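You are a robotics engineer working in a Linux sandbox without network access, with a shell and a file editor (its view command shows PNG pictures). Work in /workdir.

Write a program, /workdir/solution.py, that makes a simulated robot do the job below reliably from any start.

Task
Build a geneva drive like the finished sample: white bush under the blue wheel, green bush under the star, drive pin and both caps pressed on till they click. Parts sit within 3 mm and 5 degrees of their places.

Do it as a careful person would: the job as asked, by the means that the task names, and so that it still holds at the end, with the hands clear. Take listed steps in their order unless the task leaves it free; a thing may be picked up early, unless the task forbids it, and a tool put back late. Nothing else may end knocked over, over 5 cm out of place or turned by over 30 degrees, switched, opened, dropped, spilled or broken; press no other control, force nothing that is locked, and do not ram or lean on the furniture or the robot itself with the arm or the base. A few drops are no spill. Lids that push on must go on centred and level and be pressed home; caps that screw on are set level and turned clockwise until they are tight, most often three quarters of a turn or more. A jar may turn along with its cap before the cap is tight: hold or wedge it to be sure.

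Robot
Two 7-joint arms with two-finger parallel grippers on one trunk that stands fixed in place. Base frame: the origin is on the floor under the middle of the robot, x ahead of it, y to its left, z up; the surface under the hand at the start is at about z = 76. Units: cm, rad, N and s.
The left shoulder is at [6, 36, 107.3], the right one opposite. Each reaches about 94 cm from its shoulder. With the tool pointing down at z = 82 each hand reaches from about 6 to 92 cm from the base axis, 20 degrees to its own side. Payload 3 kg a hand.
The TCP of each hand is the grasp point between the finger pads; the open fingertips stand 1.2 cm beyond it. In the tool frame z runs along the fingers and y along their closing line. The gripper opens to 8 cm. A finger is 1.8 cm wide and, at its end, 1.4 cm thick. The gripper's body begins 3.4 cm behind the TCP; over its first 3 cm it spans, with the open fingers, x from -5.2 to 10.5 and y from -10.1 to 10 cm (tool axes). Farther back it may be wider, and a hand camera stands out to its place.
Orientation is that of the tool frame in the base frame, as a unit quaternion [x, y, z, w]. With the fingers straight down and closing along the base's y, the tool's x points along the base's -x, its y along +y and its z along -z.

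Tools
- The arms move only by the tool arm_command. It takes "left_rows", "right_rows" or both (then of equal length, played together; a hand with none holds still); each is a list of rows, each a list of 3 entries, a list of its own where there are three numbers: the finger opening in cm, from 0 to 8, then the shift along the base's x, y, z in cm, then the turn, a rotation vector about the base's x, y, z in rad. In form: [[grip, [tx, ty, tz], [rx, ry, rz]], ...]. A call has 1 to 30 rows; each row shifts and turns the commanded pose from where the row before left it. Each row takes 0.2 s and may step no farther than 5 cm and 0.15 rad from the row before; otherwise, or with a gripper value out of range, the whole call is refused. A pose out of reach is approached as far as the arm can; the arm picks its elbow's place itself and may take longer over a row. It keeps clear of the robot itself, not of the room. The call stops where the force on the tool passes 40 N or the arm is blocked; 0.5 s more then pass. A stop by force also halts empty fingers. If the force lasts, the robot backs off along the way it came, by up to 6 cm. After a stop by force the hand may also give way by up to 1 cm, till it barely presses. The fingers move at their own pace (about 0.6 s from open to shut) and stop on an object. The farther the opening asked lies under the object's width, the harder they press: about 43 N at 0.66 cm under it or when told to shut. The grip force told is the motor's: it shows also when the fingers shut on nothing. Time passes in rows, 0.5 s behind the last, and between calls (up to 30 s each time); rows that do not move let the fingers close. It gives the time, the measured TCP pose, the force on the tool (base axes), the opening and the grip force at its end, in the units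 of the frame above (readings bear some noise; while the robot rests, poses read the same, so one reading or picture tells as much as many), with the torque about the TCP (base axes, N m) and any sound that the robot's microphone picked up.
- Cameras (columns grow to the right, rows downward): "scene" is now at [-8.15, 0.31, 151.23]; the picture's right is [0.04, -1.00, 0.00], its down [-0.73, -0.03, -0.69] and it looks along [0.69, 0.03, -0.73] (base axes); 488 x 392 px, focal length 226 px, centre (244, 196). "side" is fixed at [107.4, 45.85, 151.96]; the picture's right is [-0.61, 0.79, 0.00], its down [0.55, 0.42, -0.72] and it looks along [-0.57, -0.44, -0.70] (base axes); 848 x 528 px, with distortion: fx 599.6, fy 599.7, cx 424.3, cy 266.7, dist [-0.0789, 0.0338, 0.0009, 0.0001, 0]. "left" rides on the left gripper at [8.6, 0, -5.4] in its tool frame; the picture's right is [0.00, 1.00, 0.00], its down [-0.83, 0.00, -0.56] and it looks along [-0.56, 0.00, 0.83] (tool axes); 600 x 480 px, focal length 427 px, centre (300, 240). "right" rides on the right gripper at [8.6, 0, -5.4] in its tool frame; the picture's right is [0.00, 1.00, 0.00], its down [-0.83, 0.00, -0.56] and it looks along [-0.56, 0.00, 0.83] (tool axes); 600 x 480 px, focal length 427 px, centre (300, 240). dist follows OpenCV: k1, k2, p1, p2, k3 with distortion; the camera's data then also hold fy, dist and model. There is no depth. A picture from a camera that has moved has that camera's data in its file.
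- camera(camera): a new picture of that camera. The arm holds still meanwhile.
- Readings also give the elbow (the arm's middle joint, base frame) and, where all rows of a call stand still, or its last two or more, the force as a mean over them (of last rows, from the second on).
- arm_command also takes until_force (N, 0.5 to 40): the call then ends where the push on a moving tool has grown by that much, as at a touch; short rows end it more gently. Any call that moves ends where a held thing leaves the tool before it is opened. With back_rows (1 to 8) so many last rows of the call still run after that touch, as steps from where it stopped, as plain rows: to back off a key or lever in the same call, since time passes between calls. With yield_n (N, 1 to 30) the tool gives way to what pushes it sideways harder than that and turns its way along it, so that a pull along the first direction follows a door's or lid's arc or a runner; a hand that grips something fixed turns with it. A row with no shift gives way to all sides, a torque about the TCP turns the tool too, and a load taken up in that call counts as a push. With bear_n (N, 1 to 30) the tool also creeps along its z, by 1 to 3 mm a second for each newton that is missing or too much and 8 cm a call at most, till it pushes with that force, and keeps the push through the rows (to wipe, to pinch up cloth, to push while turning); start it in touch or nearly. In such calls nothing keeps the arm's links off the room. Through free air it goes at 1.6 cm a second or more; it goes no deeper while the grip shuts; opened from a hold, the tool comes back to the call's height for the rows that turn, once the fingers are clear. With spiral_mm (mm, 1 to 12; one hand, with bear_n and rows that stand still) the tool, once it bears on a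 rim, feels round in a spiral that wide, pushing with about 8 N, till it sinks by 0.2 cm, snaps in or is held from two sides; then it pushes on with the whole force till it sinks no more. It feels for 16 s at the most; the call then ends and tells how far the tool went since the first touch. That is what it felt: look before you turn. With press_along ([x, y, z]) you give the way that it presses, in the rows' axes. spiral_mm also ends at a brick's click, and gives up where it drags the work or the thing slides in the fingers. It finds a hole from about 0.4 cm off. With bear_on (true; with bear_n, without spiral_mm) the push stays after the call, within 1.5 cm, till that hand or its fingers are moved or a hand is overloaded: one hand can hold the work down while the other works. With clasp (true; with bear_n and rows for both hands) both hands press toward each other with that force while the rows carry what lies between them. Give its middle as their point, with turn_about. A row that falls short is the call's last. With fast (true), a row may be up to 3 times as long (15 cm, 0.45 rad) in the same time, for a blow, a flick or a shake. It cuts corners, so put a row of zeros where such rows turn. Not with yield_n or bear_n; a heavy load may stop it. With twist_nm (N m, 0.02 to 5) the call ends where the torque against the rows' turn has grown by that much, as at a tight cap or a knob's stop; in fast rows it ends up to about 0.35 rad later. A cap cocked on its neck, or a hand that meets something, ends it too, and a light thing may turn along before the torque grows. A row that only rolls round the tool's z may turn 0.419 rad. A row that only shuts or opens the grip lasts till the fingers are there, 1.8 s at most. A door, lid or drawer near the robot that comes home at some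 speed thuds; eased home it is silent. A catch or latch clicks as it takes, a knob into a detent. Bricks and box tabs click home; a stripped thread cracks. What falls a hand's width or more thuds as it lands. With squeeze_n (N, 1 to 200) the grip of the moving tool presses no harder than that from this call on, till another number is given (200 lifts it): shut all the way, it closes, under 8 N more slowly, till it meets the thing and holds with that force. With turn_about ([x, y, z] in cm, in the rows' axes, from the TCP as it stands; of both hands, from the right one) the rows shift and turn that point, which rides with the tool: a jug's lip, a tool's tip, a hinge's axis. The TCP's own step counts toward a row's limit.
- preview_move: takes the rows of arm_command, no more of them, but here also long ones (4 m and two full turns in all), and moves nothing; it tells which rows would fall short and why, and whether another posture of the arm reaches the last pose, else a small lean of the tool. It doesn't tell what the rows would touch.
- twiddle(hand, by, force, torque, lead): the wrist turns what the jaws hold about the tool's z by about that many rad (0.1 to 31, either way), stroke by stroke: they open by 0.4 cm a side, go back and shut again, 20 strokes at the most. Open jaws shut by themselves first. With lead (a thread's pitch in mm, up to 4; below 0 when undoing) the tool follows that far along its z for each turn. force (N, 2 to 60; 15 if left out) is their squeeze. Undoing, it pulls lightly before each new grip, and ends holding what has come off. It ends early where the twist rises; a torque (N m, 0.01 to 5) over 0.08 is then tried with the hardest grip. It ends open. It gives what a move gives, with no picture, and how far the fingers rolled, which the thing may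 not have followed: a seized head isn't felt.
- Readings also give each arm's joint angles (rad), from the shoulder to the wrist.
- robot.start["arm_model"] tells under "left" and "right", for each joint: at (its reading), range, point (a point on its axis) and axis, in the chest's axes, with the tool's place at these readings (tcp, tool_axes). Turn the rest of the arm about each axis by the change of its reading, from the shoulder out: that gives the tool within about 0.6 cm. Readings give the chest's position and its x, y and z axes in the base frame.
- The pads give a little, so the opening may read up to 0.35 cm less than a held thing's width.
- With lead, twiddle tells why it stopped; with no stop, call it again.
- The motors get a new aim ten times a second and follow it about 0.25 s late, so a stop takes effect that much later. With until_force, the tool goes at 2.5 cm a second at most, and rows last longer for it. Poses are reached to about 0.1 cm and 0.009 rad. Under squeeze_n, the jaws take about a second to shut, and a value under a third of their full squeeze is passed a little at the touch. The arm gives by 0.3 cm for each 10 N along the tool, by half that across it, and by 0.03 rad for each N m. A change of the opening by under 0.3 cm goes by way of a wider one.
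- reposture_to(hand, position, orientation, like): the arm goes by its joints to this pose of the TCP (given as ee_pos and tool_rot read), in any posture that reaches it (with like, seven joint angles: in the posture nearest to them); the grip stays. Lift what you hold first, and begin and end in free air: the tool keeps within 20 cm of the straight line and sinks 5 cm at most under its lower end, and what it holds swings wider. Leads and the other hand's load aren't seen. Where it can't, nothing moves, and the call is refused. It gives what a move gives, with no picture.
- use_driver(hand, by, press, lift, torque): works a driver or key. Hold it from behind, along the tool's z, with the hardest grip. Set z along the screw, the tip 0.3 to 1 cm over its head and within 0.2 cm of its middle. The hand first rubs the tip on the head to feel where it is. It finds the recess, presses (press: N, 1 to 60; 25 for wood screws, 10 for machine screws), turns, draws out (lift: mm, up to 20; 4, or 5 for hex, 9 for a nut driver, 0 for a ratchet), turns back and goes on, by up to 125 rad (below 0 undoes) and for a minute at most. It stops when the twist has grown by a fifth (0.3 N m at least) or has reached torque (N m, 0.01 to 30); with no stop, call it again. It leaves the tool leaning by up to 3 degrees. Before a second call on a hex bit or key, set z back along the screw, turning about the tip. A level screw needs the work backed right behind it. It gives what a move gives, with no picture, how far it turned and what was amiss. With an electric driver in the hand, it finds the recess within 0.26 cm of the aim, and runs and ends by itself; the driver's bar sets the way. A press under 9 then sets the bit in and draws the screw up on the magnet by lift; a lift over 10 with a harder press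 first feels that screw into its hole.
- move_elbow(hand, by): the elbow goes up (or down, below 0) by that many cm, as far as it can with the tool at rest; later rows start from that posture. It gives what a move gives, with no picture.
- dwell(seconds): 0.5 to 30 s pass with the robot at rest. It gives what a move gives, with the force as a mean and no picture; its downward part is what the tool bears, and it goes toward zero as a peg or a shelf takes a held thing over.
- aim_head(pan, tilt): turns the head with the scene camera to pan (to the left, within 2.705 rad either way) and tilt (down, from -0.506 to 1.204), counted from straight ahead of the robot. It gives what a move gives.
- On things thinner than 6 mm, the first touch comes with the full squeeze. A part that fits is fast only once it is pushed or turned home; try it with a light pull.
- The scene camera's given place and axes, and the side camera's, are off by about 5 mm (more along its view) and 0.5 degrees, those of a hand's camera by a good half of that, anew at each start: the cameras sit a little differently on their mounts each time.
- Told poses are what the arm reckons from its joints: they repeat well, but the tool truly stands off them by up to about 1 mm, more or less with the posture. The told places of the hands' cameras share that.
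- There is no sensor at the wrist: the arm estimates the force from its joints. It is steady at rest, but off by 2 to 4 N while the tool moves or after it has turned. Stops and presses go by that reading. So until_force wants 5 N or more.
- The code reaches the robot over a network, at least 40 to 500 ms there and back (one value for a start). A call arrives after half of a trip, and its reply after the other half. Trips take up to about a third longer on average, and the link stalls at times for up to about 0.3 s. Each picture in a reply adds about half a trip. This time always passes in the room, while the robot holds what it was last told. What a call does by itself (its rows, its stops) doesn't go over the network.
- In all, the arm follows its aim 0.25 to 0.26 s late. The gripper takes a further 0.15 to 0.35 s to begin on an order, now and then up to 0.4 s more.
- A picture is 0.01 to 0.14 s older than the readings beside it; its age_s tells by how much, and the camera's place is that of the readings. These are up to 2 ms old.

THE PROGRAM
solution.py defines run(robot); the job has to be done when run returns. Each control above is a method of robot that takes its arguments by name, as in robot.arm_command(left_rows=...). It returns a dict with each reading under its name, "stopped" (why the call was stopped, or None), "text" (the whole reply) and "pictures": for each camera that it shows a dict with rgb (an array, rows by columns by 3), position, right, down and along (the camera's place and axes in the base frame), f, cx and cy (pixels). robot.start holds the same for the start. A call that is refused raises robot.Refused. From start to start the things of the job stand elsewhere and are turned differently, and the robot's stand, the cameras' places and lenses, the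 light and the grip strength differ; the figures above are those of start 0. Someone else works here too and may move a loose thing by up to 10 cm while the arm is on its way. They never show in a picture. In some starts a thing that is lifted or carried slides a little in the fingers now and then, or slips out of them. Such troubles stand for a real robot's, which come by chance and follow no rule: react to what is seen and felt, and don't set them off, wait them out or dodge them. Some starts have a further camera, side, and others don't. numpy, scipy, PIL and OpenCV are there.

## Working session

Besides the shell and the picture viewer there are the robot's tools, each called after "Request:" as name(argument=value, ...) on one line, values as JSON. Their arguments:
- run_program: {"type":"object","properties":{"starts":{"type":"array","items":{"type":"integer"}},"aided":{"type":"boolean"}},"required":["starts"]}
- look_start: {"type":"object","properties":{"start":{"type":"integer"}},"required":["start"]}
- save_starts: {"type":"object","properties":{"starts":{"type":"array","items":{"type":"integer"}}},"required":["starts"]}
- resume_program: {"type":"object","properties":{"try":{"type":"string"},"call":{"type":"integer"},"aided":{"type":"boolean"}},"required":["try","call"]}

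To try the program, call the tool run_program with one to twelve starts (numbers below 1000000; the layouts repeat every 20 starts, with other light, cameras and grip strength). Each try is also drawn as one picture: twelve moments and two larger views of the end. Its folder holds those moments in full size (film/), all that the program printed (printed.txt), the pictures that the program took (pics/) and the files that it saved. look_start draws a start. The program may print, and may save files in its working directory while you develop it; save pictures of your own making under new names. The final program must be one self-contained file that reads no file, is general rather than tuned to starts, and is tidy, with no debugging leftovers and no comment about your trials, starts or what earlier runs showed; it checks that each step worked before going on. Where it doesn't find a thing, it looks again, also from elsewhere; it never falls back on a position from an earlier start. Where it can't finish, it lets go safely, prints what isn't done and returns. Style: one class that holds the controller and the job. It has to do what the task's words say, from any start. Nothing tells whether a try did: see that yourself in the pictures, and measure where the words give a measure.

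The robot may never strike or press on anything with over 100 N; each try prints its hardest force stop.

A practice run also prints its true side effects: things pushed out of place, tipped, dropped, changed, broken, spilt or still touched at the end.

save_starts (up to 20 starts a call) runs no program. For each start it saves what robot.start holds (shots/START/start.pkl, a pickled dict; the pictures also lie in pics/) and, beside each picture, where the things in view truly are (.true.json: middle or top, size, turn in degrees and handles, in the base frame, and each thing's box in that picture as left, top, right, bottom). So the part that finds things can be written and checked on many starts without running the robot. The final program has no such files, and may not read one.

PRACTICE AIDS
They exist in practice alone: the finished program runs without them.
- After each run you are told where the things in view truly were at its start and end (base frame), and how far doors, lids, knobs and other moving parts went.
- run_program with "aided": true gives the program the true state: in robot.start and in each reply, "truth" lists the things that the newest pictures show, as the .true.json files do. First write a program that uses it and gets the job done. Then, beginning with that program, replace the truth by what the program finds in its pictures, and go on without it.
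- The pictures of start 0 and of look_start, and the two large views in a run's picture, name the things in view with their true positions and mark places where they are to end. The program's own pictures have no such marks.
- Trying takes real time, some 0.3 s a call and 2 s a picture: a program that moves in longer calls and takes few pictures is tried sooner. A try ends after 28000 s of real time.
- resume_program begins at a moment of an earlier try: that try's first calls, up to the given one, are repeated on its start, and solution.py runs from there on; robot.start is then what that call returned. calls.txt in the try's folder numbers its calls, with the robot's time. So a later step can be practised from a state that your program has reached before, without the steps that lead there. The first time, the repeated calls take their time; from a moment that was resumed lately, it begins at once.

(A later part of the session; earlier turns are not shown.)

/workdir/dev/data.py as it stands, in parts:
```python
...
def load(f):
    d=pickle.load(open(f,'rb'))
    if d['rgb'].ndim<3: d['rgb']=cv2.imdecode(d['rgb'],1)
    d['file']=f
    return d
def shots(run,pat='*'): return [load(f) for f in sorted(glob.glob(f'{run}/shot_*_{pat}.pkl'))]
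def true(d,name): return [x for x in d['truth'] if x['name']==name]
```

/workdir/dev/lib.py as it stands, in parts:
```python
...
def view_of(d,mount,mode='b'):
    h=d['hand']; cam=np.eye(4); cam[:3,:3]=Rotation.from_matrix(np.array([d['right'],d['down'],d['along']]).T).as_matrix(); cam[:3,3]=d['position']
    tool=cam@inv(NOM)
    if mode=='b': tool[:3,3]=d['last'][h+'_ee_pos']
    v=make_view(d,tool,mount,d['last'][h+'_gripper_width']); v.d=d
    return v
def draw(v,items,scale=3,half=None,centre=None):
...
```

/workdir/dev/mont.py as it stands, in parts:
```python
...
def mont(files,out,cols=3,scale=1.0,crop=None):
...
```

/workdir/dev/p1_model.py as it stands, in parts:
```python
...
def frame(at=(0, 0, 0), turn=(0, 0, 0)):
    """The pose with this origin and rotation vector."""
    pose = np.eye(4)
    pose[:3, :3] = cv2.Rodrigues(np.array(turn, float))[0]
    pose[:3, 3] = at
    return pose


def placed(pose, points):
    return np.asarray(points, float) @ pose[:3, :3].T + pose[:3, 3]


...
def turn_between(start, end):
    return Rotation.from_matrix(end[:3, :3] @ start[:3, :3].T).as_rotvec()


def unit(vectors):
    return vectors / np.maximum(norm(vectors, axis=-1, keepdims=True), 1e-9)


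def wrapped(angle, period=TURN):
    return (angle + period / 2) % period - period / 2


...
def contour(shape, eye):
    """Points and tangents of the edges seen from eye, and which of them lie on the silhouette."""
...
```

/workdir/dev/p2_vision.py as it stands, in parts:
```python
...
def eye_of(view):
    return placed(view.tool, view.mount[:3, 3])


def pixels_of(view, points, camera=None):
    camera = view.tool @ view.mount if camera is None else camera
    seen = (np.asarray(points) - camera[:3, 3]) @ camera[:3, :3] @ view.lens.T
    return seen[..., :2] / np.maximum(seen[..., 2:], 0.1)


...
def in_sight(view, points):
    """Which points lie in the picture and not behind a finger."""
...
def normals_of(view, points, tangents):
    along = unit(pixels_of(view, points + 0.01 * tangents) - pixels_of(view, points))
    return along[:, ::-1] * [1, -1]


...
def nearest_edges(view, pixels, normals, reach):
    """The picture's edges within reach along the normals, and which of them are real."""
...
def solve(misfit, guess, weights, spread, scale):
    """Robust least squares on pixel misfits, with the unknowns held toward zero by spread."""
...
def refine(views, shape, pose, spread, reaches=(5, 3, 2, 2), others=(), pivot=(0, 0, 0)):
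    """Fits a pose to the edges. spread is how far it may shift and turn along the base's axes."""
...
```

```bash
cd /workdir; cat dev/p2_vision.py; cat dev/lib.py dev/data.py dev/mont.py dev/t1.py
```

```text
# ------------------------------------------------------------------------------------ vision
# A view is a hand camera's picture with the tool's pose and the camera's mount on the tool.

def make_view(picture, tool, mount, opening):
    rgb = np.ascontiguousarray(picture["rgb"], np.uint8)
    lens = np.array([[picture["f"], 0, picture["cx"]],
                     [0, picture.get("fy", picture["f"]), picture["cy"]], [0, 0, 1.0]])
    if picture.get("dist") is not None:
        rgb = cv2.undistort(rgb, lens, np.asarray(picture["dist"], float))
    tone = np.log(cv2.GaussianBlur(rgb.astype(np.float32), (0, 0), 0.8) + 25)
    gx, gy = (cv2.Sobel(tone, -1, *order, scale=1 / 8) for order in ((1, 0), (0, 1)))
    xx, xy, yy = (gx * gx).mean(2), (gx * gy).mean(2), (gy * gy).mean(2)
    grain = max(0.012, 3 * float(np.sqrt(np.median(xx + yy))))
    edge_field = np.dstack([xx - yy, 2 * xy]) / (xx + yy + grain ** 2)[..., None]

    smooth = cv2.GaussianBlur(rgb.astype(np.float32), (0, 0), 1.0)
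    pixels = smooth[::4, ::4].reshape(-1, 3)
    grey = pixels[(np.ptp(pixels, axis=1) < 0.3 * pixels.max(1)) & (pixels.max(1) < 250)]
    cast = grey.mean(0) / grey.mean() if len(grey) > 100 else np.ones(3, np.float32)
    hsv = cv2.cvtColor(smooth / cast, cv2.COLOR_RGB2HSV)
    return Record(tool=tool, mount=mount, opening=opening, lens=lens, tone=tone, grain=grain,
                  edge_field=edge_field, hsv=hsv, size=np.array(rgb.shape[1::-1]))


def eye_of(view):
    return placed(view.tool, view.mount[:3, 3])


def pixels_of(view, points, camera=None):
    camera = view.tool @ view.mount if camera is None else camera
    seen = (np.asarray(points) - camera[:3, 3]) @ camera[:3, :3] @ view.lens.T
    return seen[..., :2] / np.maximum(seen[..., 2:], 0.1)


def ray_of(view, pixel):
    return unit((view.tool @ view.mount)[:3, :3] @ inv(view.lens) @ [*pixel, 1])


def point_at(view, pixel, height):
    eye, ray = eye_of(view), ray_of(view, pixel)
    return eye + ray * (height - eye[2]) / min(ray[2], -0.05)


def in_sight(view, points):
    """Which points lie in the picture and not behind a finger."""
    pixels = pixels_of(view, points)
    framed = ((pixels > 3) & (pixels < view.size - 4)).all(-1)
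    eye = view.mount[:3, 3]
    way = placed(inv(view.tool), points) - eye
    depth = np.minimum(way[..., :1], -1e-3)
    front, back = (eye + way * np.minimum((x - eye[0]) / depth, 1) for x in (0.9, -0.9))
    covered = ((way[..., 0] < 0.9 - eye[0]) & (front[..., 2] < 1.15)
               & (abs(back[..., 1]) > view.opening / 2 - 0.1)
               & (abs(front[..., 1]) < view.opening / 2 + np.where(front[..., 2] > -0.6, 1.6, 3.0)))
    return framed & ~covered


def sample(image, pixels):
    """The image's values at an array (a, b, 2) of pixels."""
    return cv2.remap(image, pixels.astype(np.float32), None, cv2.INTER_LINEAR,
                     borderMode=cv2.BORDER_REPLICATE)


def normals_of(view, points, tangents):
    along = unit(pixels_of(view, points + 0.01 * tangents) - pixels_of(view, points))
    return along[:, ::-1] * [1, -1]


def trace(view, shape, pose, others=()):
    """The shape's visible edge points: in its own frame and in the picture."""
    eye = eye_of(view)
    own, tangents, silhouette = contour(shape, placed(inv(pose), eye))
    points = placed(pose, own)
    seen = in_sight(view, points)
    for other_shape, other_pose in others:
        local = placed(inv(other_pose), points)
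        seen &= ~blocked(other_shape, local, unit(placed(inv(other_pose), eye) - local))
    return Record(own=own[seen], silhouette=silhouette[seen], share=seen.mean(),
                  pixels=pixels_of(view, points[seen]),
                  normals=normals_of(view, points[seen], tangents[seen] @ pose[:3, :3].T))


def edge_match(view, edges, shifts=((0, 0),)):
    """For each shift and edge point, how well the picture shows an edge there (-1 to 1)."""
    x, y = edges.normals.T
    field = sample(view.edge_field, edges.pixels + np.array(shifts)[:, None])
    return field[..., 0] * (x * x - y * y) + field[..., 1] * 2 * x * y


def nearest_edges(view, pixels, normals, reach):
    """The picture's edges within reach along the normals, and which of them are real."""
    steps = np.arange(-reach - 1, reach + 1.1, 0.5)
    across = pixels[:, None] + steps[:, None] * normals[:, None]
    beside = normals[:, None, ::-1] * [1, -1]
    profile = sum(sample(view.tone, across + side * beside) for side in (-1, 0, 1)) / 3
    slope = norm(profile[:, 2:] - profile[:, :-2], axis=2) / np.sqrt(3)
    before, peak, after, steps = slope[:, :-2], slope[:, 1:-1], slope[:, 2:], steps[2:-2]
    merit = np.sqrt(peak) * (peak >= np.maximum(before, after)) * np.exp(-0.5 * (steps / reach) ** 2)
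    best = np.arange(len(pixels)), merit.argmax(1)
    bend = np.minimum(before[best] - 2 * peak[best] + after[best], -1e-9)
    offset = steps[best[1]] + np.clip(0.25 * (before[best] - after[best]) / bend, -0.5, 0.5)
    return pixels + offset[:, None] * normals, (merit[best] > 0) & (peak[best] > 0.8 * view.grain)


def solve(misfit, guess, weights, spread, scale):
    """Robust least squares on pixel misfits, with the unknowns held toward zero by spread."""
    guess, stiffness = np.array(guess, float), np.diag(1 / np.square(spread))
    for _ in range(3):
        error = misfit(guess)
        slopes = np.array([misfit(guess + step) - error for step in 1e-5 * np.eye(len(guess))]) / 1e-5
        weighted = slopes * weights / (1 + (error / scale) ** 2)
        guess -= np.linalg.solve(weighted @ slopes.T + stiffness, weighted @ error + stiffness @ guess)
    return guess


def refine(views, shape, pose, spread, reaches=(5, 3, 2, 2), others=(), pivot=(0, 0, 0)):
    """Fits a pose to the edges. spread is how far it may shift and turn along the base's axes."""
    about = placed(pose, pivot)

    def moved(change):
        return shifted(turned(pose, change[3:], about), change[:3])

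    def misfit(change):
        now = moved(change)
        return np.concatenate([((pixels_of(view, placed(now, own)) - found) * normals).sum(1)
                               for view, own, found, normals in matches])

    change = np.zeros(6)
    for reach in reaches:
        matches, weights = [], []
        for view in views:
            edges = trace(view, shape, moved(change), others)
            if len(edges.own) > 10:
                found, real = nearest_edges(view, edges.pixels, edges.normals, reach)
                matches.append((view, edges.own[real], found[real], edges.normals[real]))
                weights.append(np.where(edges.silhouette[real], 1, 0.4) * 60 / max(60, len(real)))
        if matches:
            change = solve(misfit, change, np.concatenate(weights), spread, max(0.7, reach / 3))
    return moved(change)


def plan_view(view, image, middle, half, cell):
    """The image as seen from straight above on the level of middle, and that grid's points."""
    steps = np.arange(-half, half, cell)
    points = np.dstack([*np.meshgrid(steps, steps), np.zeros((len(steps), len(steps)))]) + middle
    return sample(image, pixels_of(view, points)), points


def finger_edges(opening):
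    """Points and tangents on each finger: its tip's edge and the seam between pad and steel."""
    tip = [(0.9, opening / 2 + y, 0.98, 0, 1, 0) for y in np.linspace(0.3, 0.85, 8)]
    seam = [(0.9, opening / 2 + 0.952, z, 0, 0, 1) for z in np.linspace(-0.4, 0.7, 8)]
    edges = np.array(tip + seam)
    return np.hsplit(np.vstack([edges, edges * [1, -1, 1, 1, 1, 1]]), 2)


def calibrate(views, board):
    """Fits one hand camera's mount (in place) and the board's pose to views from all round it.

    Gives the board's pose and the median misfit in pixels.
    """
    mount = views[0].mount
    nominal = mount.copy()
    spread = [0.4, 0.4, 0.6, 0.01, 0.01, 0.01, 1, 1, 1, 0.002, 0.002, 0.05]

    def unpack(change):
        return nominal @ frame(change[:3], change[3:6]), board @ frame(change[6:9], change[9:])

    def misfit(change):
        new_mount, new_board = unpack(change)
        return np.concatenate([
            ((pixels_of(view, placed(new_board if on_board else view.tool, own), view.tool @ new_mount)
              - found) * normals).sum(1) for view, on_board, own, found, normals in matches])

    def match(view, on_board, own, pixels, normals, reach, weight):
        if len(own):
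            found, real = nearest_edges(view, pixels, normals, reach)
            matches.append((view, on_board, own[real], found[real], normals[real]))
            weights.append(np.full(real.sum(), weight))

    change = np.zeros(12)
    for reach in (40, 20, 10, 5, 3, 2, 2):
        matches, weights = [], []
        pose = unpack(change)[1]
        for view in views:
            edges = trace(view, BOARD_TOP if reach <= 5 else BOARD_TOP[:1], pose)
            eye = placed(inv(pose), eye_of(view))
            on_rim = abs(edges.own[:, :2]) > np.array(BOARD_HALF) - 0.01
            far_side = ((edges.own - eye)[:, :2] * np.sign(edges.own[:, :2]) * on_rim).sum(1) > 0
            use = far_side | (reach <= 5)
            match(view, True, edges.own[use], edges.pixels[use], edges.normals[use], reach, 0.2)
            if reach <= 3:
                own, tangents = finger_edges(view.opening)
                points = placed(view.tool, own)
                normals = normals_of(view, points, tangents @ view.tool[:3, :3].T)
                match(view, False, own, pixels_of(view, points), normals, 2 * reach, 3.0)
        change = solve(misfit, change, np.concatenate(weights), spread, max(1, reach / 3))
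        mount[:] = unpack(change)[0]
    return levelled(unpack(change)[1]), np.median(abs(misfit(change)))
import os,glob
_here=os.path.dirname(os.path.abspath(__file__))
for _f in sorted(glob.glob(_here+'/p[0-9]_*.py')): exec(compile(open(_f).read(),_f,'exec'))
from data import *
from mont import mont
np.set_printoptions(precision=3,suppress=True,linewidth=170)
_a=0.5972
NOM=np.eye(4); NOM[:3,:3]=np.array([[0,1,0],[-np.cos(_a),0,-np.sin(_a)],[-np.sin(_a),0,np.cos(_a)]]).T; NOM[:3,3]=[8.62,0,-5.41]
def view_of(d,mount,mode='b'):
    h=d['hand']; cam=np.eye(4); cam[:3,:3]=Rotation.from_matrix(np.array([d['right'],d['down'],d['along']]).T).as_matrix(); cam[:3,3]=d['position']
    tool=cam@inv(NOM)
    if mode=='b': tool[:3,3]=d['last'][h+'_ee_pos']
    v=make_view(d,tool,mount,d['last'][h+'_gripper_width']); v.d=d
    return v
def draw(v,items,scale=3,half=None,centre=None):
    im=cv2.resize(v.d['rgb'][...,::-1],None,fx=scale,fy=scale,interpolation=cv2.INTER_CUBIC); allp=[]
    for shape,pose in items:
        e=trace(v,shape,pose); allp.append(e.pixels)
        for u,s in zip(e.pixels,e.silhouette): cv2.circle(im,tuple(int(a) for a in np.round((u+.5)*scale-.5)),1,(0,255,0) if s else (255,0,255),-1)
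    if half:
        P=np.vstack(allp) if len(np.vstack(allp)) else np.array([[300,240]]); c=((P.min(0)+P.max(0))/2*scale).astype(int) if centre is None else (np.array(centre)*scale).astype(int)
        im=cv2.getRectSubPix(im,(2*half,2*half),(float(c[0])+.5,float(c[1])+.5))
    return im
import pickle,glob,cv2,numpy as np
def load(f):
    d=pickle.load(open(f,'rb'))
    if d['rgb'].ndim<3: d['rgb']=cv2.imdecode(d['rgb'],1)
    d['file']=f
    return d
def shots(run,pat='*'): return [load(f) for f in sorted(glob.glob(f'{run}/shot_*_{pat}.pkl'))]
def true(d,name): return [x for x in d['truth'] if x['name']==name]
import sys,cv2,numpy as np
def mont(files,out,cols=3,scale=1.0,crop=None):
    ims=[]
    for f in files:
        im=cv2.imread(f) if isinstance(f,str) else f
        if crop: im=im[crop[1]:crop[3],crop[0]:crop[2]]
        im=cv2.resize(im,None,fx=scale,fy=scale,interpolation=cv2.INTER_CUBIC if scale>1 else cv2.INTER_AREA)
        if isinstance(f,str): cv2.putText(im,f[-28:],(3,12),0,0.4,(0,255,255),1)
        ims.append(im)
    h=max(i.shape[0] for i in ims); w=max(i.shape[1] for i in ims)
    rows=(len(ims)+cols-1)//cols
    M=np.zeros((rows*h,cols*w,3),np.uint8)
    for k,i in enumerate(ims): M[k//cols*h:k//cols*h+i.shape[0],k%cols*w:k%cols*w+i.shape[1]]=i
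    cv2.imwrite(out,M)
if __name__=='__main__':
    mont(sys.argv[4:],sys.argv[1],int(sys.argv[2]),float(sys.argv[3]))
from lib import *
import time
C={}
for s in (0,1,3,9,11,17):
    D=shots(f'../runs/004_start{s}','cal')
    for h in ('left','right'):
      for mode in 'ab':
        m=NOM.copy(); vs=[view_of(d,m,mode) for d in D if d['hand']==h]
        c=true(vs[0].d,'geneva drive board')[0]['centre']; t=time.time()
        b,e=calibrate(vs,frame([c[0]+.4,c[1]-.4,78],[0,0,.02]))
        print(s,h[0],mode,(inv(NOM)@m)[:3,3],turn_between(NOM,m)*1000,b[:3,3]-[c[0],c[1],78],round(yaw_of(b)*1000,1),e.round(2),round(time.time()-t,2))
        C[s,h]=m,b
pickle.dump(C,open('C.pkl','wb'))
```

```bash
cd /workdir; cat dev/skel.py; nproc; free -g
```

```text
import numpy as np, cv2, pickle
from scipy.spatial.transform import Rotation as Rot
DOWN = Rot.from_quat([0,1,0,0])
def down(yaw=0.0, pitch=0.0): return Rot.from_euler('z', yaw) * Rot.from_euler('y', pitch) * DOWN
SIDE={'left':1,'right':-1}
def wrap(a,p=2*np.pi): return (a+p/2)%p-p/2
def block(x,y,z,st=0.9):
    g=[np.linspace(a,b,int(np.ceil((b-a)/st))+1) for a,b in (x,y,z)]
    P=np.stack(np.meshgrid(*g),-1).reshape(-1,3)
    return P[((P==P.min(0))|(P==P.max(0))).any(1)]
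BODY=np.vstack([block((-2.1,2.1),(-10.2,10.2),(-6,-3.4)),block((-3.1,3.1),(-10.3,10.3),(-11,-7),1.4),block((-5.3,-2),(-1.9,1.9),(-7.5,-3.4)),block((6.6,10.6),(-2.2,2.2),(-7.5,-3.4))])
def fingers(w):
    f=np.vstack([block((-.9,.9),(w/2,w/2+1.4),(-.7,1.2),.5),block((-1.05,1.05),(w/2+.6,w/2+2.6),(-3.4,-2),.8)])
    return np.vstack([f,f*[1,-1,1]])
def clearance(P,obs):
    best=9
    for (cx,cy,hx,hy,r,top) in obs:
        d=np.hypot(np.maximum(np.abs(P[:,0]-cx)-hx,0),np.maximum(np.abs(P[:,1]-cy)-hy,0))-r
        best=min(best,np.maximum(d,P[:,2]-top).min())
    return best
def reach(h,p,R):
    s=np.array([6,36*SIDE[h],107.3]); z=R.apply([0,0,1]); d=np.array(p)-20.7*z-s
    a=d@z; u=d-a*z; L=np.hypot(a,np.linalg.norm(u)-8.8); u/=np.linalg.norm(u)
    x=-R.apply([1,0,0]); q=np.arctan2(-np.cross(u,x)@z,u@x)*SIDE[h]
    return L,wrap(q+0.785)-0.785
class B:
    def __init__(s, robot):
        s.r = robot; s.last = robot.start; s.grip={'left':8.,'right':8.}
        s.cmd={h:(np.array(s.last[h+'_ee_pos'],float),Rot.from_quat(s.last[h+'_tool_rot'])) for h in SIDE}
        s.n=0; s.truth=robot.start['truth']
    def pose(s,h): return np.array(s.last[h+'_ee_pos'],float),Rot.from_quat(s.last[h+'_tool_rot'])
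    def rows(s,h,way,step):
        p0,R0=s.cmd[h]; rows=[]
        for p,R in way:
            p=np.array(p,float)
            e0=(R0*DOWN.inv()).as_euler('ZYX'); e1=(R*DOWN.inv()).as_euler('ZYX')
            az=lambda p:np.arctan2(p[1]-36*SIDE[h],p[0]-6)-.785*SIDE[h]
            e0[0]=az(p0)+wrap(e0[0]-az(p0)); e1[0]=az(p)+wrap(e1[0]-az(p))
            n=int(max(1,np.ceil(np.linalg.norm(p-p0)/step),np.ceil(np.linalg.norm(e1-e0)/0.14)))
            Rp=R0
            for i in range(1,n+1):
                Ri=Rot.from_euler('ZYX',e0+(e1-e0)*i/n)*DOWN
                rows.append([s.grip[h],((p-p0)/n).tolist(),(Ri*Rp.inv()).as_rotvec().tolist()]); Rp=Ri
            p0,R0=p,R
        s.cmd[h]=(p0,R0)
        return rows
    def go(s,ways,step=4.0,hold=1,**kw):
        rows={h:s.rows(h,w,step) for h,w in ways.items()}
        n=max(map(len,rows.values()))+hold
        for h in rows: rows[h]+=[[s.grip[h],[0,0,0],[0,0,0]]]*(n-len(rows[h]))
        for i in range(0,n,30):
            s.last=s.r.arm_command(**{h+'_rows':r[i:i+30] for h,r in rows.items()},**kw)
            if s.last.get('heard'): print('  HEARD',s.last['heard'])
            if s.last['stopped']:
                print('  STOP',s.last['stopped'])
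                for h in ways: s.cmd[h]=s.pose(h)
                return False
        for h in ways:
            e=s.pose(h)[0]-s.cmd[h][0]
            if np.linalg.norm(e)>.25: print('  OFF',h,e.round(2),s.last['text'][:200].split('\n')[0])
        return True
    def shot(s,h,name=''):
        r=s.r.camera(camera=h); p=r['pictures'][h]; s.n+=1
        d=dict(p); d['truth']=r.get('truth'); d['hand']=h; d['last']={k:v for k,v in s.last.items() if k not in('pictures','text','truth')}
        d['rgb']=cv2.imencode('.png',p['rgb'])[1]
        pickle.dump(d,open(f'shot_{s.n:03d}_{name}.pkl','wb'))
        return r
def run(robot):
    b=B(robot); T0=robot.start['truth']
    names=['short bush','drive wheel','long bush','star wheel','drive pin','shaft cap','shaft cap']
    st=[[x for x in T0 if x['name']==n][-1 if i==6 else 0] for i,n in enumerate(names)]
    def upd(t):
        for i,n in enumerate(names[:5]):
            for x in t:
                if x['name']==n: st[i]=x
        c=[x for x in t if x['name']=='shaft cap']
        if len(c)==2: st[5],st[6]=c
    def show(i,h,tag):
        o=st[i]; p,R=b.pose(h); l=b.last
        print(tag,l['t'],o['centre'],'yaw',o['yaw'],'tilt',o['tilt'],'rel',R.inv().apply(np.array(o['centre'])-p).round(2),'tcp',p,'F',l[h+'_ft_force'],'w',l[h+'_gripper_width'],l[h+'_gripper_force'])
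    bd=np.array([x for x in T0 if x['name']=='geneva drive board'][0]['centre'][:2])
    def view(target,dist,yaw,pitch):
        R=down(yaw,pitch); return np.array(target,float)-dist*R.apply([-0.5623,0,0.827])-R.apply([8.6,0,-5.4]),R
    park={h:([38,44*SIDE[h],102],down()) for h in SIDE}
    b.go({h:[view([60,18*SIDE[h],76],48,0,.35)] for h in SIDE})
    for h in SIDE: b.shot(h,'survey')
    for h,o in (('right','left'),('left','right')):
        az=np.arctan2(bd[1]-36*SIDE[h],bd[0]-6); sg=SIDE[h]
        for j,(dist,yaw,pitch) in enumerate([(34,0,.15),(22,1.5*sg,0),(21,0,-.3),(21,-1.5*sg,0),(22,-2.9*sg,0.0),(22,-2.9*sg,.45)]):
            p,R=view([*bd,78],dist,az+yaw,pitch)
            while reach(h,p,R)[0]>70.5: p[:2]-=.5*np.array([np.cos(az),np.sin(az)])
            if j==0: b.go({o:[(b.cmd[o][0]+[0,0,3],b.cmd[o][1]),park[o]]})
            b.go({h:[(p,R)]},hold=2); b.shot(h,'cal')
    W=bd+[.8,4.5]; S=bd+[.8,-2.5]
    spec=[(2.2,.6,0,1.1,W,83,78.55,None),(1.6,2.45,1.8,4.5,W,83,79.1,(90,360)),(2.2,1.3,.55,1.1,S,83,78.3,None),(2.2,1.45,.8,6.1,S,83,80.1,(30,60)),(1.7,3.4,2.25,.85,None,79.85,79.25,None),(1.8,.8,0,.9,W,83,82.1,None),(1.8,.8,0,.9,S,83,82.1,None)]
    prev='left'
    for i,(dia,g,floor,rad,tgt,ztop,zend,sym) in enumerate(spec):
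      for attempt in range(3):
        o=st[i]; c=np.array(o['centre'][:2]); z0=o['foot_top_z'][0]
        print('##',names[i],o['centre'],o['tilt'])
        if o['tilt']>8 or z0<75: break
        if i==4: a=np.radians(st[1]['yaw']); tgt=W+3.5*np.array([np.cos(a),np.sin(a)])
        obs=[(*bd,8,11,0,78),(*W,0,0,.4,83),(*S,0,0,.4,83),(bd[0]+.5,bd[1]+40,8,11,0,78),(bd[0]+1.3,bd[1]+37.5,0,0,6.1,80.9),(bd[0]+1.3,bd[1]+42.7,0,5.3,.9,83.7),(bd[0]+6,bd[1]+20,0,0,1.9,77.4),(bd[0]+32,bd[1],20,90,0,78),(bd[0]+36,bd[1],20,90,0,83.2)]
        for j,x in enumerate(st):
            if j==i: continue
            f,t=x['foot_top_z']
            if j in(1,3): obs+=[(*x['centre'][:2],0,0,spec[j][3],f+.8),(*x['centre'][:2],0,0,1.1,t)]+([(*x['centre'][:2],0,0,2.45,f+1.8)] if j==1 else [])
            else: obs.append((*x['centre'][:2],0,0,spec[j][3],t))
        w=dia+1.2; G=np.vstack([BODY,fingers(w)]); Gp=np.vstack([BODY,fingers(dia+.7)]); best=None; yaws=np.radians(np.arange(0,360,10))
        for h in SIDE:
            for lean in (0,-.15,.15,-.3,.3):
                d=(g-floor-.15-.9*abs(np.sin(lean)))/np.cos(lean); d=1.2-d
                def cost(xy,z,yaw,G):
                    R=down(yaw,lean); p=np.array([*xy,z+g])-R.apply([0,0,d]); L,q=reach(h,p,R)
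                    if L>70.8 or not -3.3<q<1.75: return 99,p,R
                    cl=clearance(R.apply(G)+p,obs)
                    return (50 if cl<.12 else 0)+3*max(0,.9-cl)+.3*max(0,L-67)+.1*abs(q+.3),p,R
                A=[cost(c,z0,y,G) for y in yaws]
                dl=np.radians(sym[0]-o['yaw']) if sym else 0
                Bc=[cost(tgt,zend,y+dl,Gp) for y in yaws]
                for ia,a in enumerate(A):
                    for ib,bb in enumerate(Bc):
                        if sym and ((ib-ia)*10)%sym[1]: continue
                        t=a[0]+bb[0]+4*abs(lean)+(.2 if h!=prev else 0)
                        if best is None or t<best[0]: best=(t,h,lean,a,bb)
        t,h,lean,(_,pg,Rg),(_,pp,Rp)=best; print(' plan',round(t,2),h,lean,np.round(reach(h,pg,Rg),2),np.round(reach(h,pp,Rp),2))
        if t>40: print('NO PLAN'); break
        if prev!=h: b.go({prev:[park[prev]]})
        prev=h; up=lambda z:np.array([0,0,z])
        b.grip[h]=8
        b.go({h:[([*pg[:2],88],Rg)]},hold=2); upd(b.shot(h,f'far{i}')['truth']); show(i,h,' far')
        if np.linalg.norm(np.array(st[i]['centre'][:2])-c)>.25: print('MOVED'); continue
        b.grip[h]=w
        b.go({h:[(pg+up(3),Rg)]},step=2.5,hold=2); upd(b.shot(h,f'near{i}')['truth'])
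        if np.linalg.norm(np.array(st[i]['centre'][:2])-c)>.25: print('MOVED'); b.go({h:[([*pg[:2],88],Rg)]}); continue
        b.go({h:[(pg,Rg)]},step=1)
        b.grip[h]=0; b.go({h:[]},hold=3); upd(b.shot(h,f'grip{i}')['truth']); show(i,h,' grip')
        zc=84.6+pg[2]-z0
        ok=b.go({h:[([*pg[:2],zc],Rg),([*pp[:2],zc],Rp),(pp+up(ztop+.6-zend),Rp)]},step=2.5,hold=2)
        upd(b.shot(h,f'over{i}')['truth']); show(i,h,' over')
        if not ok or b.last[h+'_gripper_width']<dia-.5:
            print('DROPPED',b.last['text'][:400]); b.grip[h]=8
            p,R=b.cmd[h]; b.go({h:[([*p[:2],95],R)]},hold=4); upd(b.shot(h,f'lost{i}')['truth']); show(i,h,' lost')
            if st[i]['centre'][2]>75:
                for y in (0,-1.2*SIDE[h]):
                    b.go({h:[([*st[i]['centre'][:2],88],down(y))]},hold=2); upd(b.shot(h,f'lost{i}')['truth'])
            continue
        e=np.array([*(tgt-np.array(st[i]['centre'][:2])),0])
        if np.linalg.norm(e)>.14: print('SLID',e); pp=pp+e; b.go({h:[(pp+up(ztop+.6-zend),Rp)]})
        if i<4:
            ok=b.go({h:[(pp,Rp)]},step=.35,until_force=12)
        else:
            ok=b.go({h:[(pp+up(.5 if i==4 else .15),Rp)]},step=.3,until_force=12); show(i,h,' touch')
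            ok=b.go({h:[]},hold=10,bear_n=16); b.cmd[h]=b.pose(h); print([l for l in b.last['text'].split('\n') if not l.startswith(('left','right','chest','head'))])
        upd(b.last['truth']); show(i,h,' in')
        b.grip[h]=dia+.7; b.go({h:[]},hold=2)
        b.go({h:[([*b.cmd[h][0][:2],90],Rp)]},step=2.5,hold=2); upd(b.shot(h,f'done{i}')['truth']); show(i,h,' done'); print(' cmd err',(b.pose(h)[0]-b.cmd[h][0]).round(2))
        break
    b.go({prev:[park[prev]]})
2
               total        used        free      shared  buff/cache   available
Mem:               3           0           3           0           0           3
Swap:              0           0           0
```

```bash
cd /workdir/dev; cat > t2.py <<'E'
from lib import *
import sys
C=pickle.load(open('C.pkl','rb'))
NAMES=['short bush','drive wheel','long bush','star wheel','drive pin','shaft cap','shaft cap']
SH=[WHITE_BUSH,DRIVE_WHEEL,GREEN_BUSH,STAR_WHEEL,DRIVE_PIN,SHAFT_CAP,SHAFT_CAP]
def tpose(d,i):
    T=true(d,NAMES[i])
    if not T: return None
    tcp=np.array(d['last'][d['hand']+'_ee_pos'])
    o=min(T,key=lambda x:norm(np.array(x['centre'][:2])-tcp[:2]))
    return frame([*o['centre'][:2],o['foot_top_z'][0]],[0,0,np.radians(o['yaw']+(30 if i==3 else 0))])
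if __name__=='__main__':
    s=int(sys.argv[1]); kind=sys.argv[2]; ims=[]
    for i in range(6):
        d=shots(f'../runs/004_start{s}',f'{kind}{i}')[-1]
        v=view_of(d,C[s,d['hand']][0]); p=tpose(d,i)
        q=refine([v],SH[i],p,[.5,.5,.3 if kind in('grip','over') else .02,1e-3,1e-3,.2 if i in(1,3) else 1e-3])
        print(i,q[:3,3]-p[:3,3],np.degrees(turn_between(p,q)))
        ims.append(draw(v,[(SH[i],q)],scale=1.3 if i in(1,3) else 4,half=250))
    mont(ims,'m.png',3)
E
python t2.py 0 near
```

```text
0 [-0.066  0.031  0.002] [-0.001 -0.002 -0.   ]
1 [ 0.035  0.042 -0.021] [0.007 0.006 1.437]
2 [-0.058  0.016 -0.012] [-0.001 -0.002 -0.   ]
3 [ 0.024 -0.073 -0.024] [-0.004  0.005  0.354]
4 [-0.078  0.042 -0.006] [ 0.002  0.004 -0.   ]
5 [-0.014 -0.002 -0.007] [ 0.001 -0.    -0.   ]
```

View /workdir/dev/m.png

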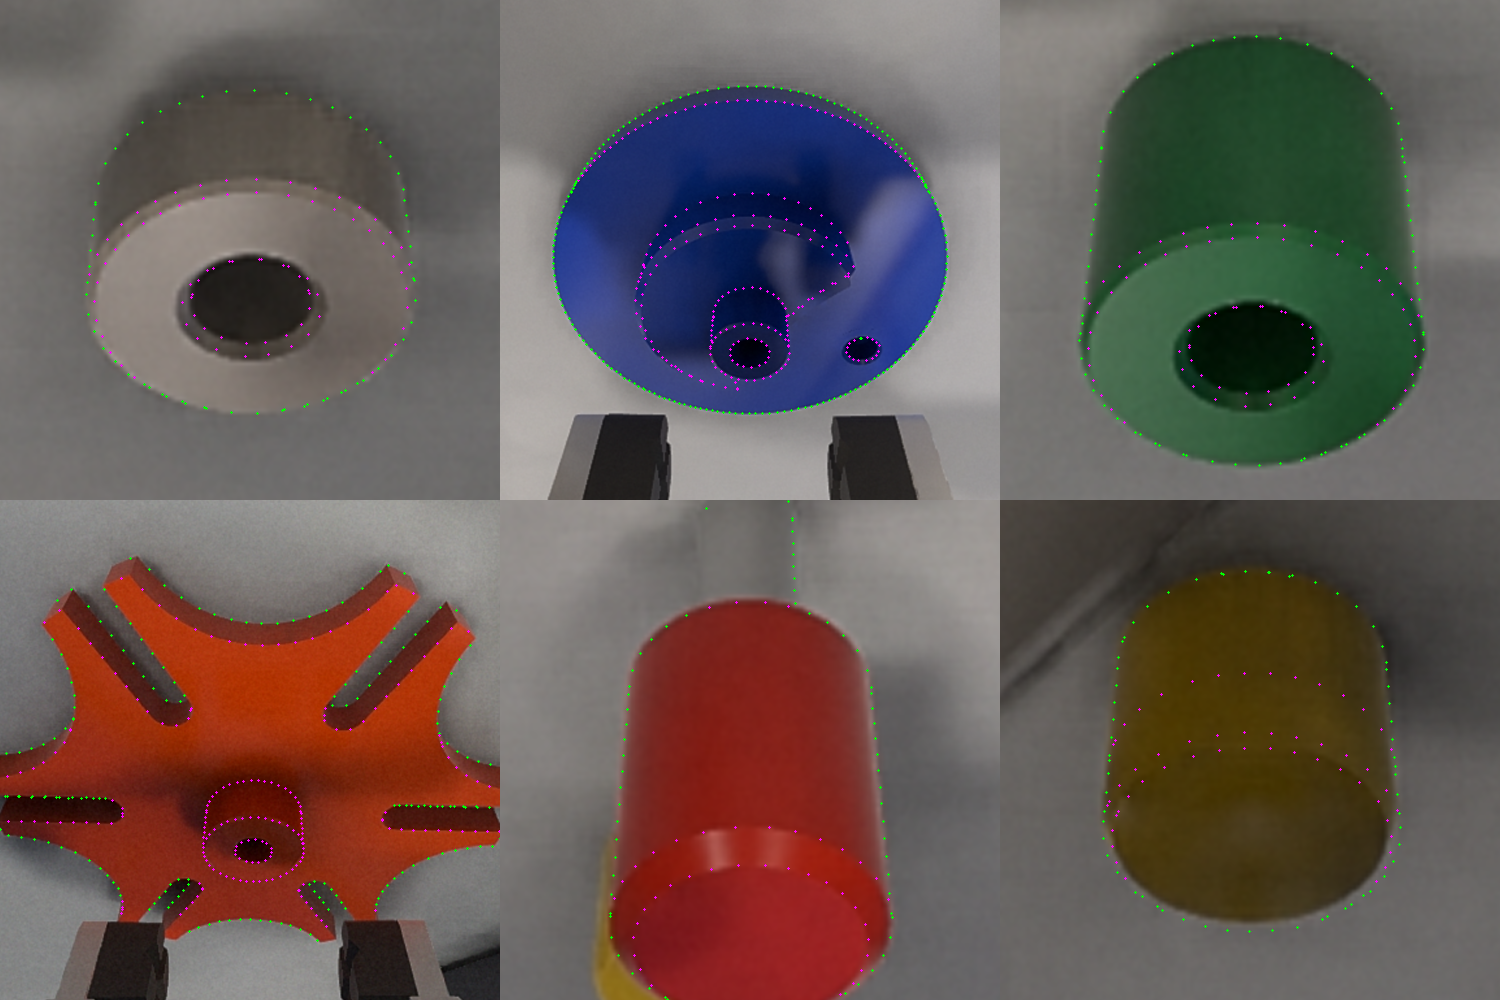

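```bash
cd /workdir/dev; for s in 1 3 9 11 17; do echo $s; python t2.py $s near; done; python t2.py 1 over
```

```text
1
0 [ 0.086 -0.008  0.011] [ 0.003 -0.001 -0.   ]
1 [0.011 0.014 0.026] [ 0.006 -0.01   1.209]
2 [ 0.023  0.031 -0.002] [-0.002 -0.002 -0.   ]
3 [ 0.075 -0.026  0.01 ] [ 0.006 -0.007 -0.111]
4 [ 0.072  0.07  -0.   ] [-0.004  0.006 -0.   ]
5 [ 0.026  0.102 -0.008] [ 0.001  0.    -0.   ]
3
0 [-0.026 -0.027  0.009] [ 0.001 -0.002 -0.   ]
1 [ 0.03   0.031 -0.013] [0.005 0.001 1.646]
2 [ 0.017  0.062 -0.014] [-0. -0. -0.]
3 [-0.022  0.018 -0.019] [-0.001  0.002 -0.191]
4 [-0.019 -0.038 -0.002] [-0.003  0.006 -0.   ]
5 [ 0.025  0.028 -0.004] [-0. -0.  0.]
9
0 [0.01  0.053 0.001] [-0.003 -0.001  0.   ]
1 [ 0.054 -0.036 -0.022] [-0.006  0.008  0.451]
2 [-0.023  0.021 -0.01 ] [ 0.001  0.003 -0.   ]
3 [-0.012 -0.012 -0.014] [ 0.002  0.001 -0.53 ]
4 [ 0.014 -0.051  0.004] [ 0.004 -0.001  0.   ]
5 [ 0.032  0.007 -0.009] [ 0.002 -0.001 -0.   ]
11
0 [-0.033 -0.004  0.004] [-0.    -0.002 -0.   ]
1 [-0.013 -0.031  0.011] [-0.002  0.002 -1.069]
2 [ 0.033 -0.011 -0.007] [-0.    -0.002  0.   ]
3 [-0.005 -0.023 -0.017] [-0.001  0.002 -0.264]
4 [ 0.01  -0.074 -0.012] [-0.    -0.002  0.   ]
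5 [-0.015 -0.03  -0.007] [-0.001 -0.001  0.   ]
17
0 [-0.002  0.098 -0.003] [ 0.    -0.001 -0.   ]
1 [ 0.002 -0.015 -0.028] [-0.004  0.011 -1.794]
2 [-0.1   -0.146 -0.02 ] [-0.001 -0.002  0.   ]
3 [-0.074 -0.024 -0.028] [-0.     0.01  -0.165]
4 [-0.082  0.086 -0.012] [-0.003 -0.003 -0.   ]
5 [ 0.043  0.03  -0.007] [-0.    -0.001 -0.   ]
0 [-0.03   0.053  0.11 ] [-0.     0.002 -0.   ]
1 [-0.013  0.035  0.051] [-0.009 -0.003  1.7  ]
2 [0.029 0.009 0.049] [-0.002 -0.001 -0.   ]
3 [0.043 0.005 0.115] [ 0.004 -0.019 -0.493]
4 [ 0.075 -0.09   0.007] [0.005 0.006 0.   ]
5 [ 0.169  0.081 -0.059] [-0.     0.002  0.   ]
```

View /workdir/dev/m.png

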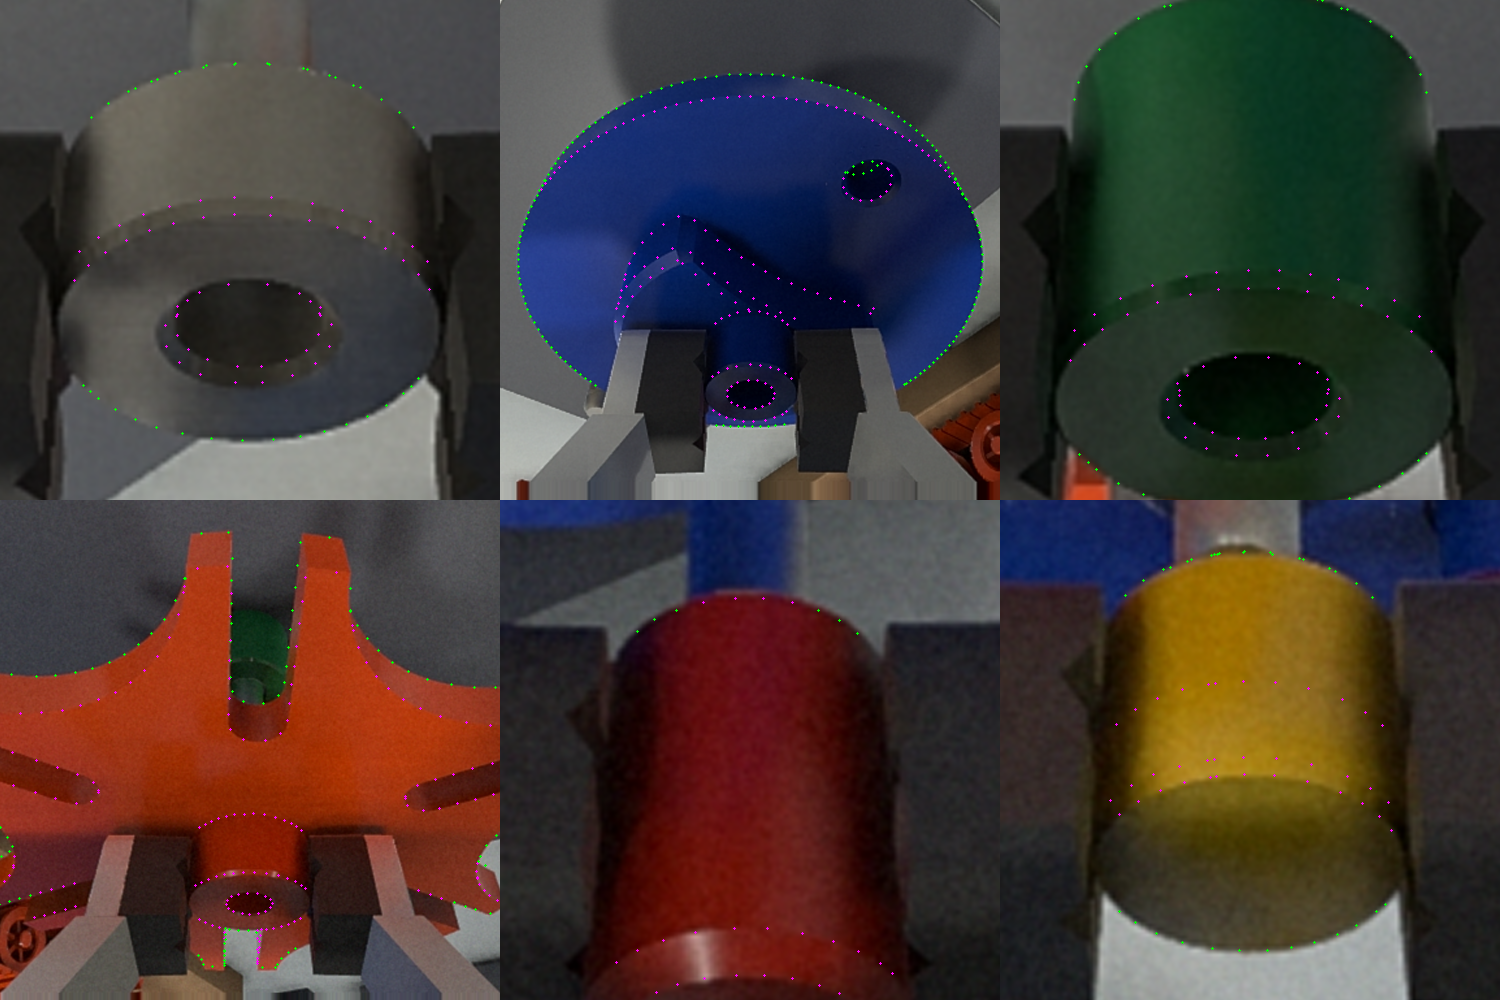

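```bash
cd /workdir/dev; cat > t3.py <<'E'
from t2 import *
from collections import defaultdict
for i in range(6):
    G=defaultdict(list)
    for s in (0,1,3,9,11,17):
      for kinds in (('far','near'),('grip',)):
        ds=[shots(f'../runs/004_start{s}',f'{k}{i}') for k in kinds]
        if not all(ds): continue
        vs=[view_of(d[-1],C[s,d[-1]['hand']][0]) for d in ds]; p=tpose(vs[-1].d,i); p[2,3]=76
        q=refine(vs,SH[i],p,[.5,.5,.03,1e-3,1e-3,1e-4])
        for v in vs:
            own,t,sil=contour(SH[i],placed(inv(q),eye_of(v))); P=placed(q,own); ok=in_sight(v,P); own,t,P=own[ok],t[ok],P[ok]
            px=pixels_of(v,P); n=normals_of(v,P,t@q[:3,:3].T); f,real=nearest_edges(v,px,n,5 if i==1 else 3); r=((f-px)*n).sum(1)
            o=np.c_[t[:,1],-t[:,0],0*t[:,0]]; vert=t[:,2]>.5; o[vert]=unit(own[vert]*[1,1,0])
            a=((pixels_of(v,P+.01*o@q[:3,:3].T)-px)*n).sum(1)*100; b=((pixels_of(v,P+.01*UP)-px)*n).sum(1)*100
            for k in np.flatnonzero(real):
                rad=norm(own[k,:2]); key=round(rad,1)
                if i==1 and 3<rad<4: key='hole'
                if i==1 and .85<rad<2.3: key='cut'
                if i==3 and rad>2: key='slot' if abs(rad*np.sin(wrapped(np.arctan2(own[k,1],own[k,0]),TURN/6)))<.45 else 'tip' if rad>6.05 else 'flank'
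                G[('v' if vert[k] else round(own[k,2],2),key)].append((a[k],b[k],r[k]))
    print(NAMES[i])
    for k in sorted(G,key=str):
        A=np.array(G[k]); w=np.ones(len(A))
        if len(A)<30: continue
        for _ in range(15):
            x=np.linalg.solve((A[:,:2].T*w)@A[:,:2]+np.eye(2)*10,(A[:,:2].T*w)@A[:,2]); e=A[:,2]-A[:,:2]@x; w=1/(1+(e/.6)**2)
        print('  ',*k,len(A),'out,dz',x,'med',np.median(abs(A[:,2])).round(2),np.median(abs(e)).round(2))
E
python t3.py
```

```text
short bush
   v 0.4 48 out,dz [ 0.007 -0.   ] med 0.41 0.32
   v 1.1 143 out,dz [-0.008  0.   ] med 0.79 0.82
   0.0 1.0 56 out,dz [-0.002 -0.007] med 0.21 0.15
   0.06 0.4 34 out,dz [-0.084 -0.102] med 0.67 0.31
   0.06 1.1 308 out,dz [-0.005 -0.012] med 0.34 0.28
   0.94 0.4 266 out,dz [-0.006 -0.009] med 0.33 0.25
   0.94 1.1 577 out,dz [ 0. -0.] med 0.32 0.32
   1.0 0.5 286 out,dz [-0.018  0.019] med 1.19 0.81
   1.0 1.0 660 out,dz [0.01  0.004] med 0.47 0.46
drive wheel
   v 0.8 168 out,dz [-0.002  0.   ] med 0.48 0.46
   v 2.5 72 out,dz [0.003 0.   ] med 0.69 0.69
   v 4.5 180 out,dz [-0.013 -0.001] med 0.49 0.36
   0.0 hole 71 out,dz [-0.099 -0.1  ] med 2.22 1.64
   0.0 4.5 1066 out,dz [-0.015 -0.034] med 0.33 0.37
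   0.8 cut 97 out,dz [0.015 0.004] med 0.57 0.49
   0.8 hole 240 out,dz [-0.007 -0.114] med 1.57 0.71
   0.8 2.5 233 out,dz [-0.015 -0.036] med 0.52 0.4
   0.8 4.5 2790 out,dz [ 0.002 -0.01 ] med 0.24 0.2
   1.65 cut 131 out,dz [-0.034  0.128] med 2.09 1.31
   1.65 2.5 434 out,dz [0.004 0.057] med 0.78 0.5
   1.8 cut 108 out,dz [ 0.068 -0.057] med 2.89 1.16
   1.8 0.8 249 out,dz [-0.014  0.061] med 1.28 0.62
   1.8 2.4 447 out,dz [-0.009  0.124] med 1.83 0.39
   2.9 0.4 288 out,dz [0.005 0.024] med 0.57 0.26
   2.9 0.8 476 out,dz [ 0.016 -0.032] med 1.0 0.55
long bush
   v 0.4 47 out,dz [ 0.016 -0.   ] med 0.58 0.29
   v 1.1 318 out,dz [-0.023  0.001] med 0.76 0.4
   0.0 1.0 56 out,dz [0.066 0.071] med 0.21 0.15
   0.06 1.1 357 out,dz [-0.013 -0.011] med 0.34 0.28
   1.94 0.4 261 out,dz [-0.011 -0.012] med 0.42 0.28
   1.94 1.1 560 out,dz [-0.005 -0.005] med 0.33 0.3
   2.0 0.5 288 out,dz [-0.022  0.017] med 0.96 0.6
   2.0 1.0 657 out,dz [ 0.006 -0.003] med 0.37 0.37
star wheel
   v flank 94 out,dz [-0.022 -0.   ] med 0.93 0.7
   v slot 117 out,dz [-0.005 -0.012] med 0.59 0.56
   v 1.1 168 out,dz [-0.014  0.001] med 0.64 0.55
   0.0 flank 532 out,dz [0.001 0.013] med 0.59 0.63
   0.0 slot 765 out,dz [-0.017  0.005] med 0.7 0.53
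   0.0 tip 77 out,dz [-0.007 -0.027] med 0.6 0.58
   0.8 flank 1420 out,dz [-0.011 -0.017] med 0.7 0.55
   0.8 slot 1873 out,dz [-0.007 -0.001] med 0.59 0.58
   0.8 tip 254 out,dz [-0.004 -0.018] med 0.57 0.52
   0.8 1.1 301 out,dz [-0.024 -0.042] med 0.5 0.43
   1.9 0.4 285 out,dz [-0.001 -0.02 ] med 0.55 0.38
   1.9 1.1 628 out,dz [ 0.007 -0.058] med 1.28 0.58
drive pin
   v 0.3 133 out,dz [0.021 0.001] med 0.9 0.67
   v 0.8 325 out,dz [-0.028  0.003] med 0.99 0.61
   0.06 0.3 112 out,dz [0.032 0.041] med 0.73 0.55
   2.2 0.8 259 out,dz [-0.023 -0.042] med 0.48 0.35
   4.25 0.8 416 out,dz [-0.014 -0.006] med 0.53 0.43
   4.4 0.7 493 out,dz [0.001 0.006] med 0.57 0.59
shaft cap
   v 0.9 232 out,dz [-0.011 -0.   ] med 0.52 0.5
   0.0 0.8 52 out,dz [0.05  0.061] med 0.33 0.31
   0.06 0.9 285 out,dz [-0.012 -0.   ] med 0.48 0.49
   0.95 0.9 492 out,dz [-0.014 -0.013] med 0.94 0.88
   1.42 0.9 433 out,dz [-0.051 -0.013] med 1.65 1.02
   1.48 0.8 545 out,dz [-0.017 -0.043] med 1.13 0.76
```

```bash
cd /workdir/dev; cat > t4.py <<'E'
from t2 import *
ims=[]
for s,kind,i,sc in ((0,'near',1,3),(3,'near',1,3),(9,'grip',1,2),(3,'near',5,5),(9,'near',5,5),(11,'near',6,5)):
    d=shots(f'../runs/004_start{s}',f'{kind}{i}')[-1]
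    v=view_of(d,C[s,d['hand']][0]); p=tpose(d,i)
    c=pixels_of(v,placed(p,[.7 if i==1 else 0,0,1.4 if i==1 else .7]))
    im=cv2.getRectSubPix(d['rgb'][...,::-1].copy(),(500//sc,500//sc),tuple(map(float,c)))
    im=(255*(im/255)**.7).astype(np.uint8)
    ims.append(cv2.resize(im,(500,500),interpolation=cv2.INTER_CUBIC))
mont(ims,'m.png',3)
E
python t4.py
```

```text
(no output)
```

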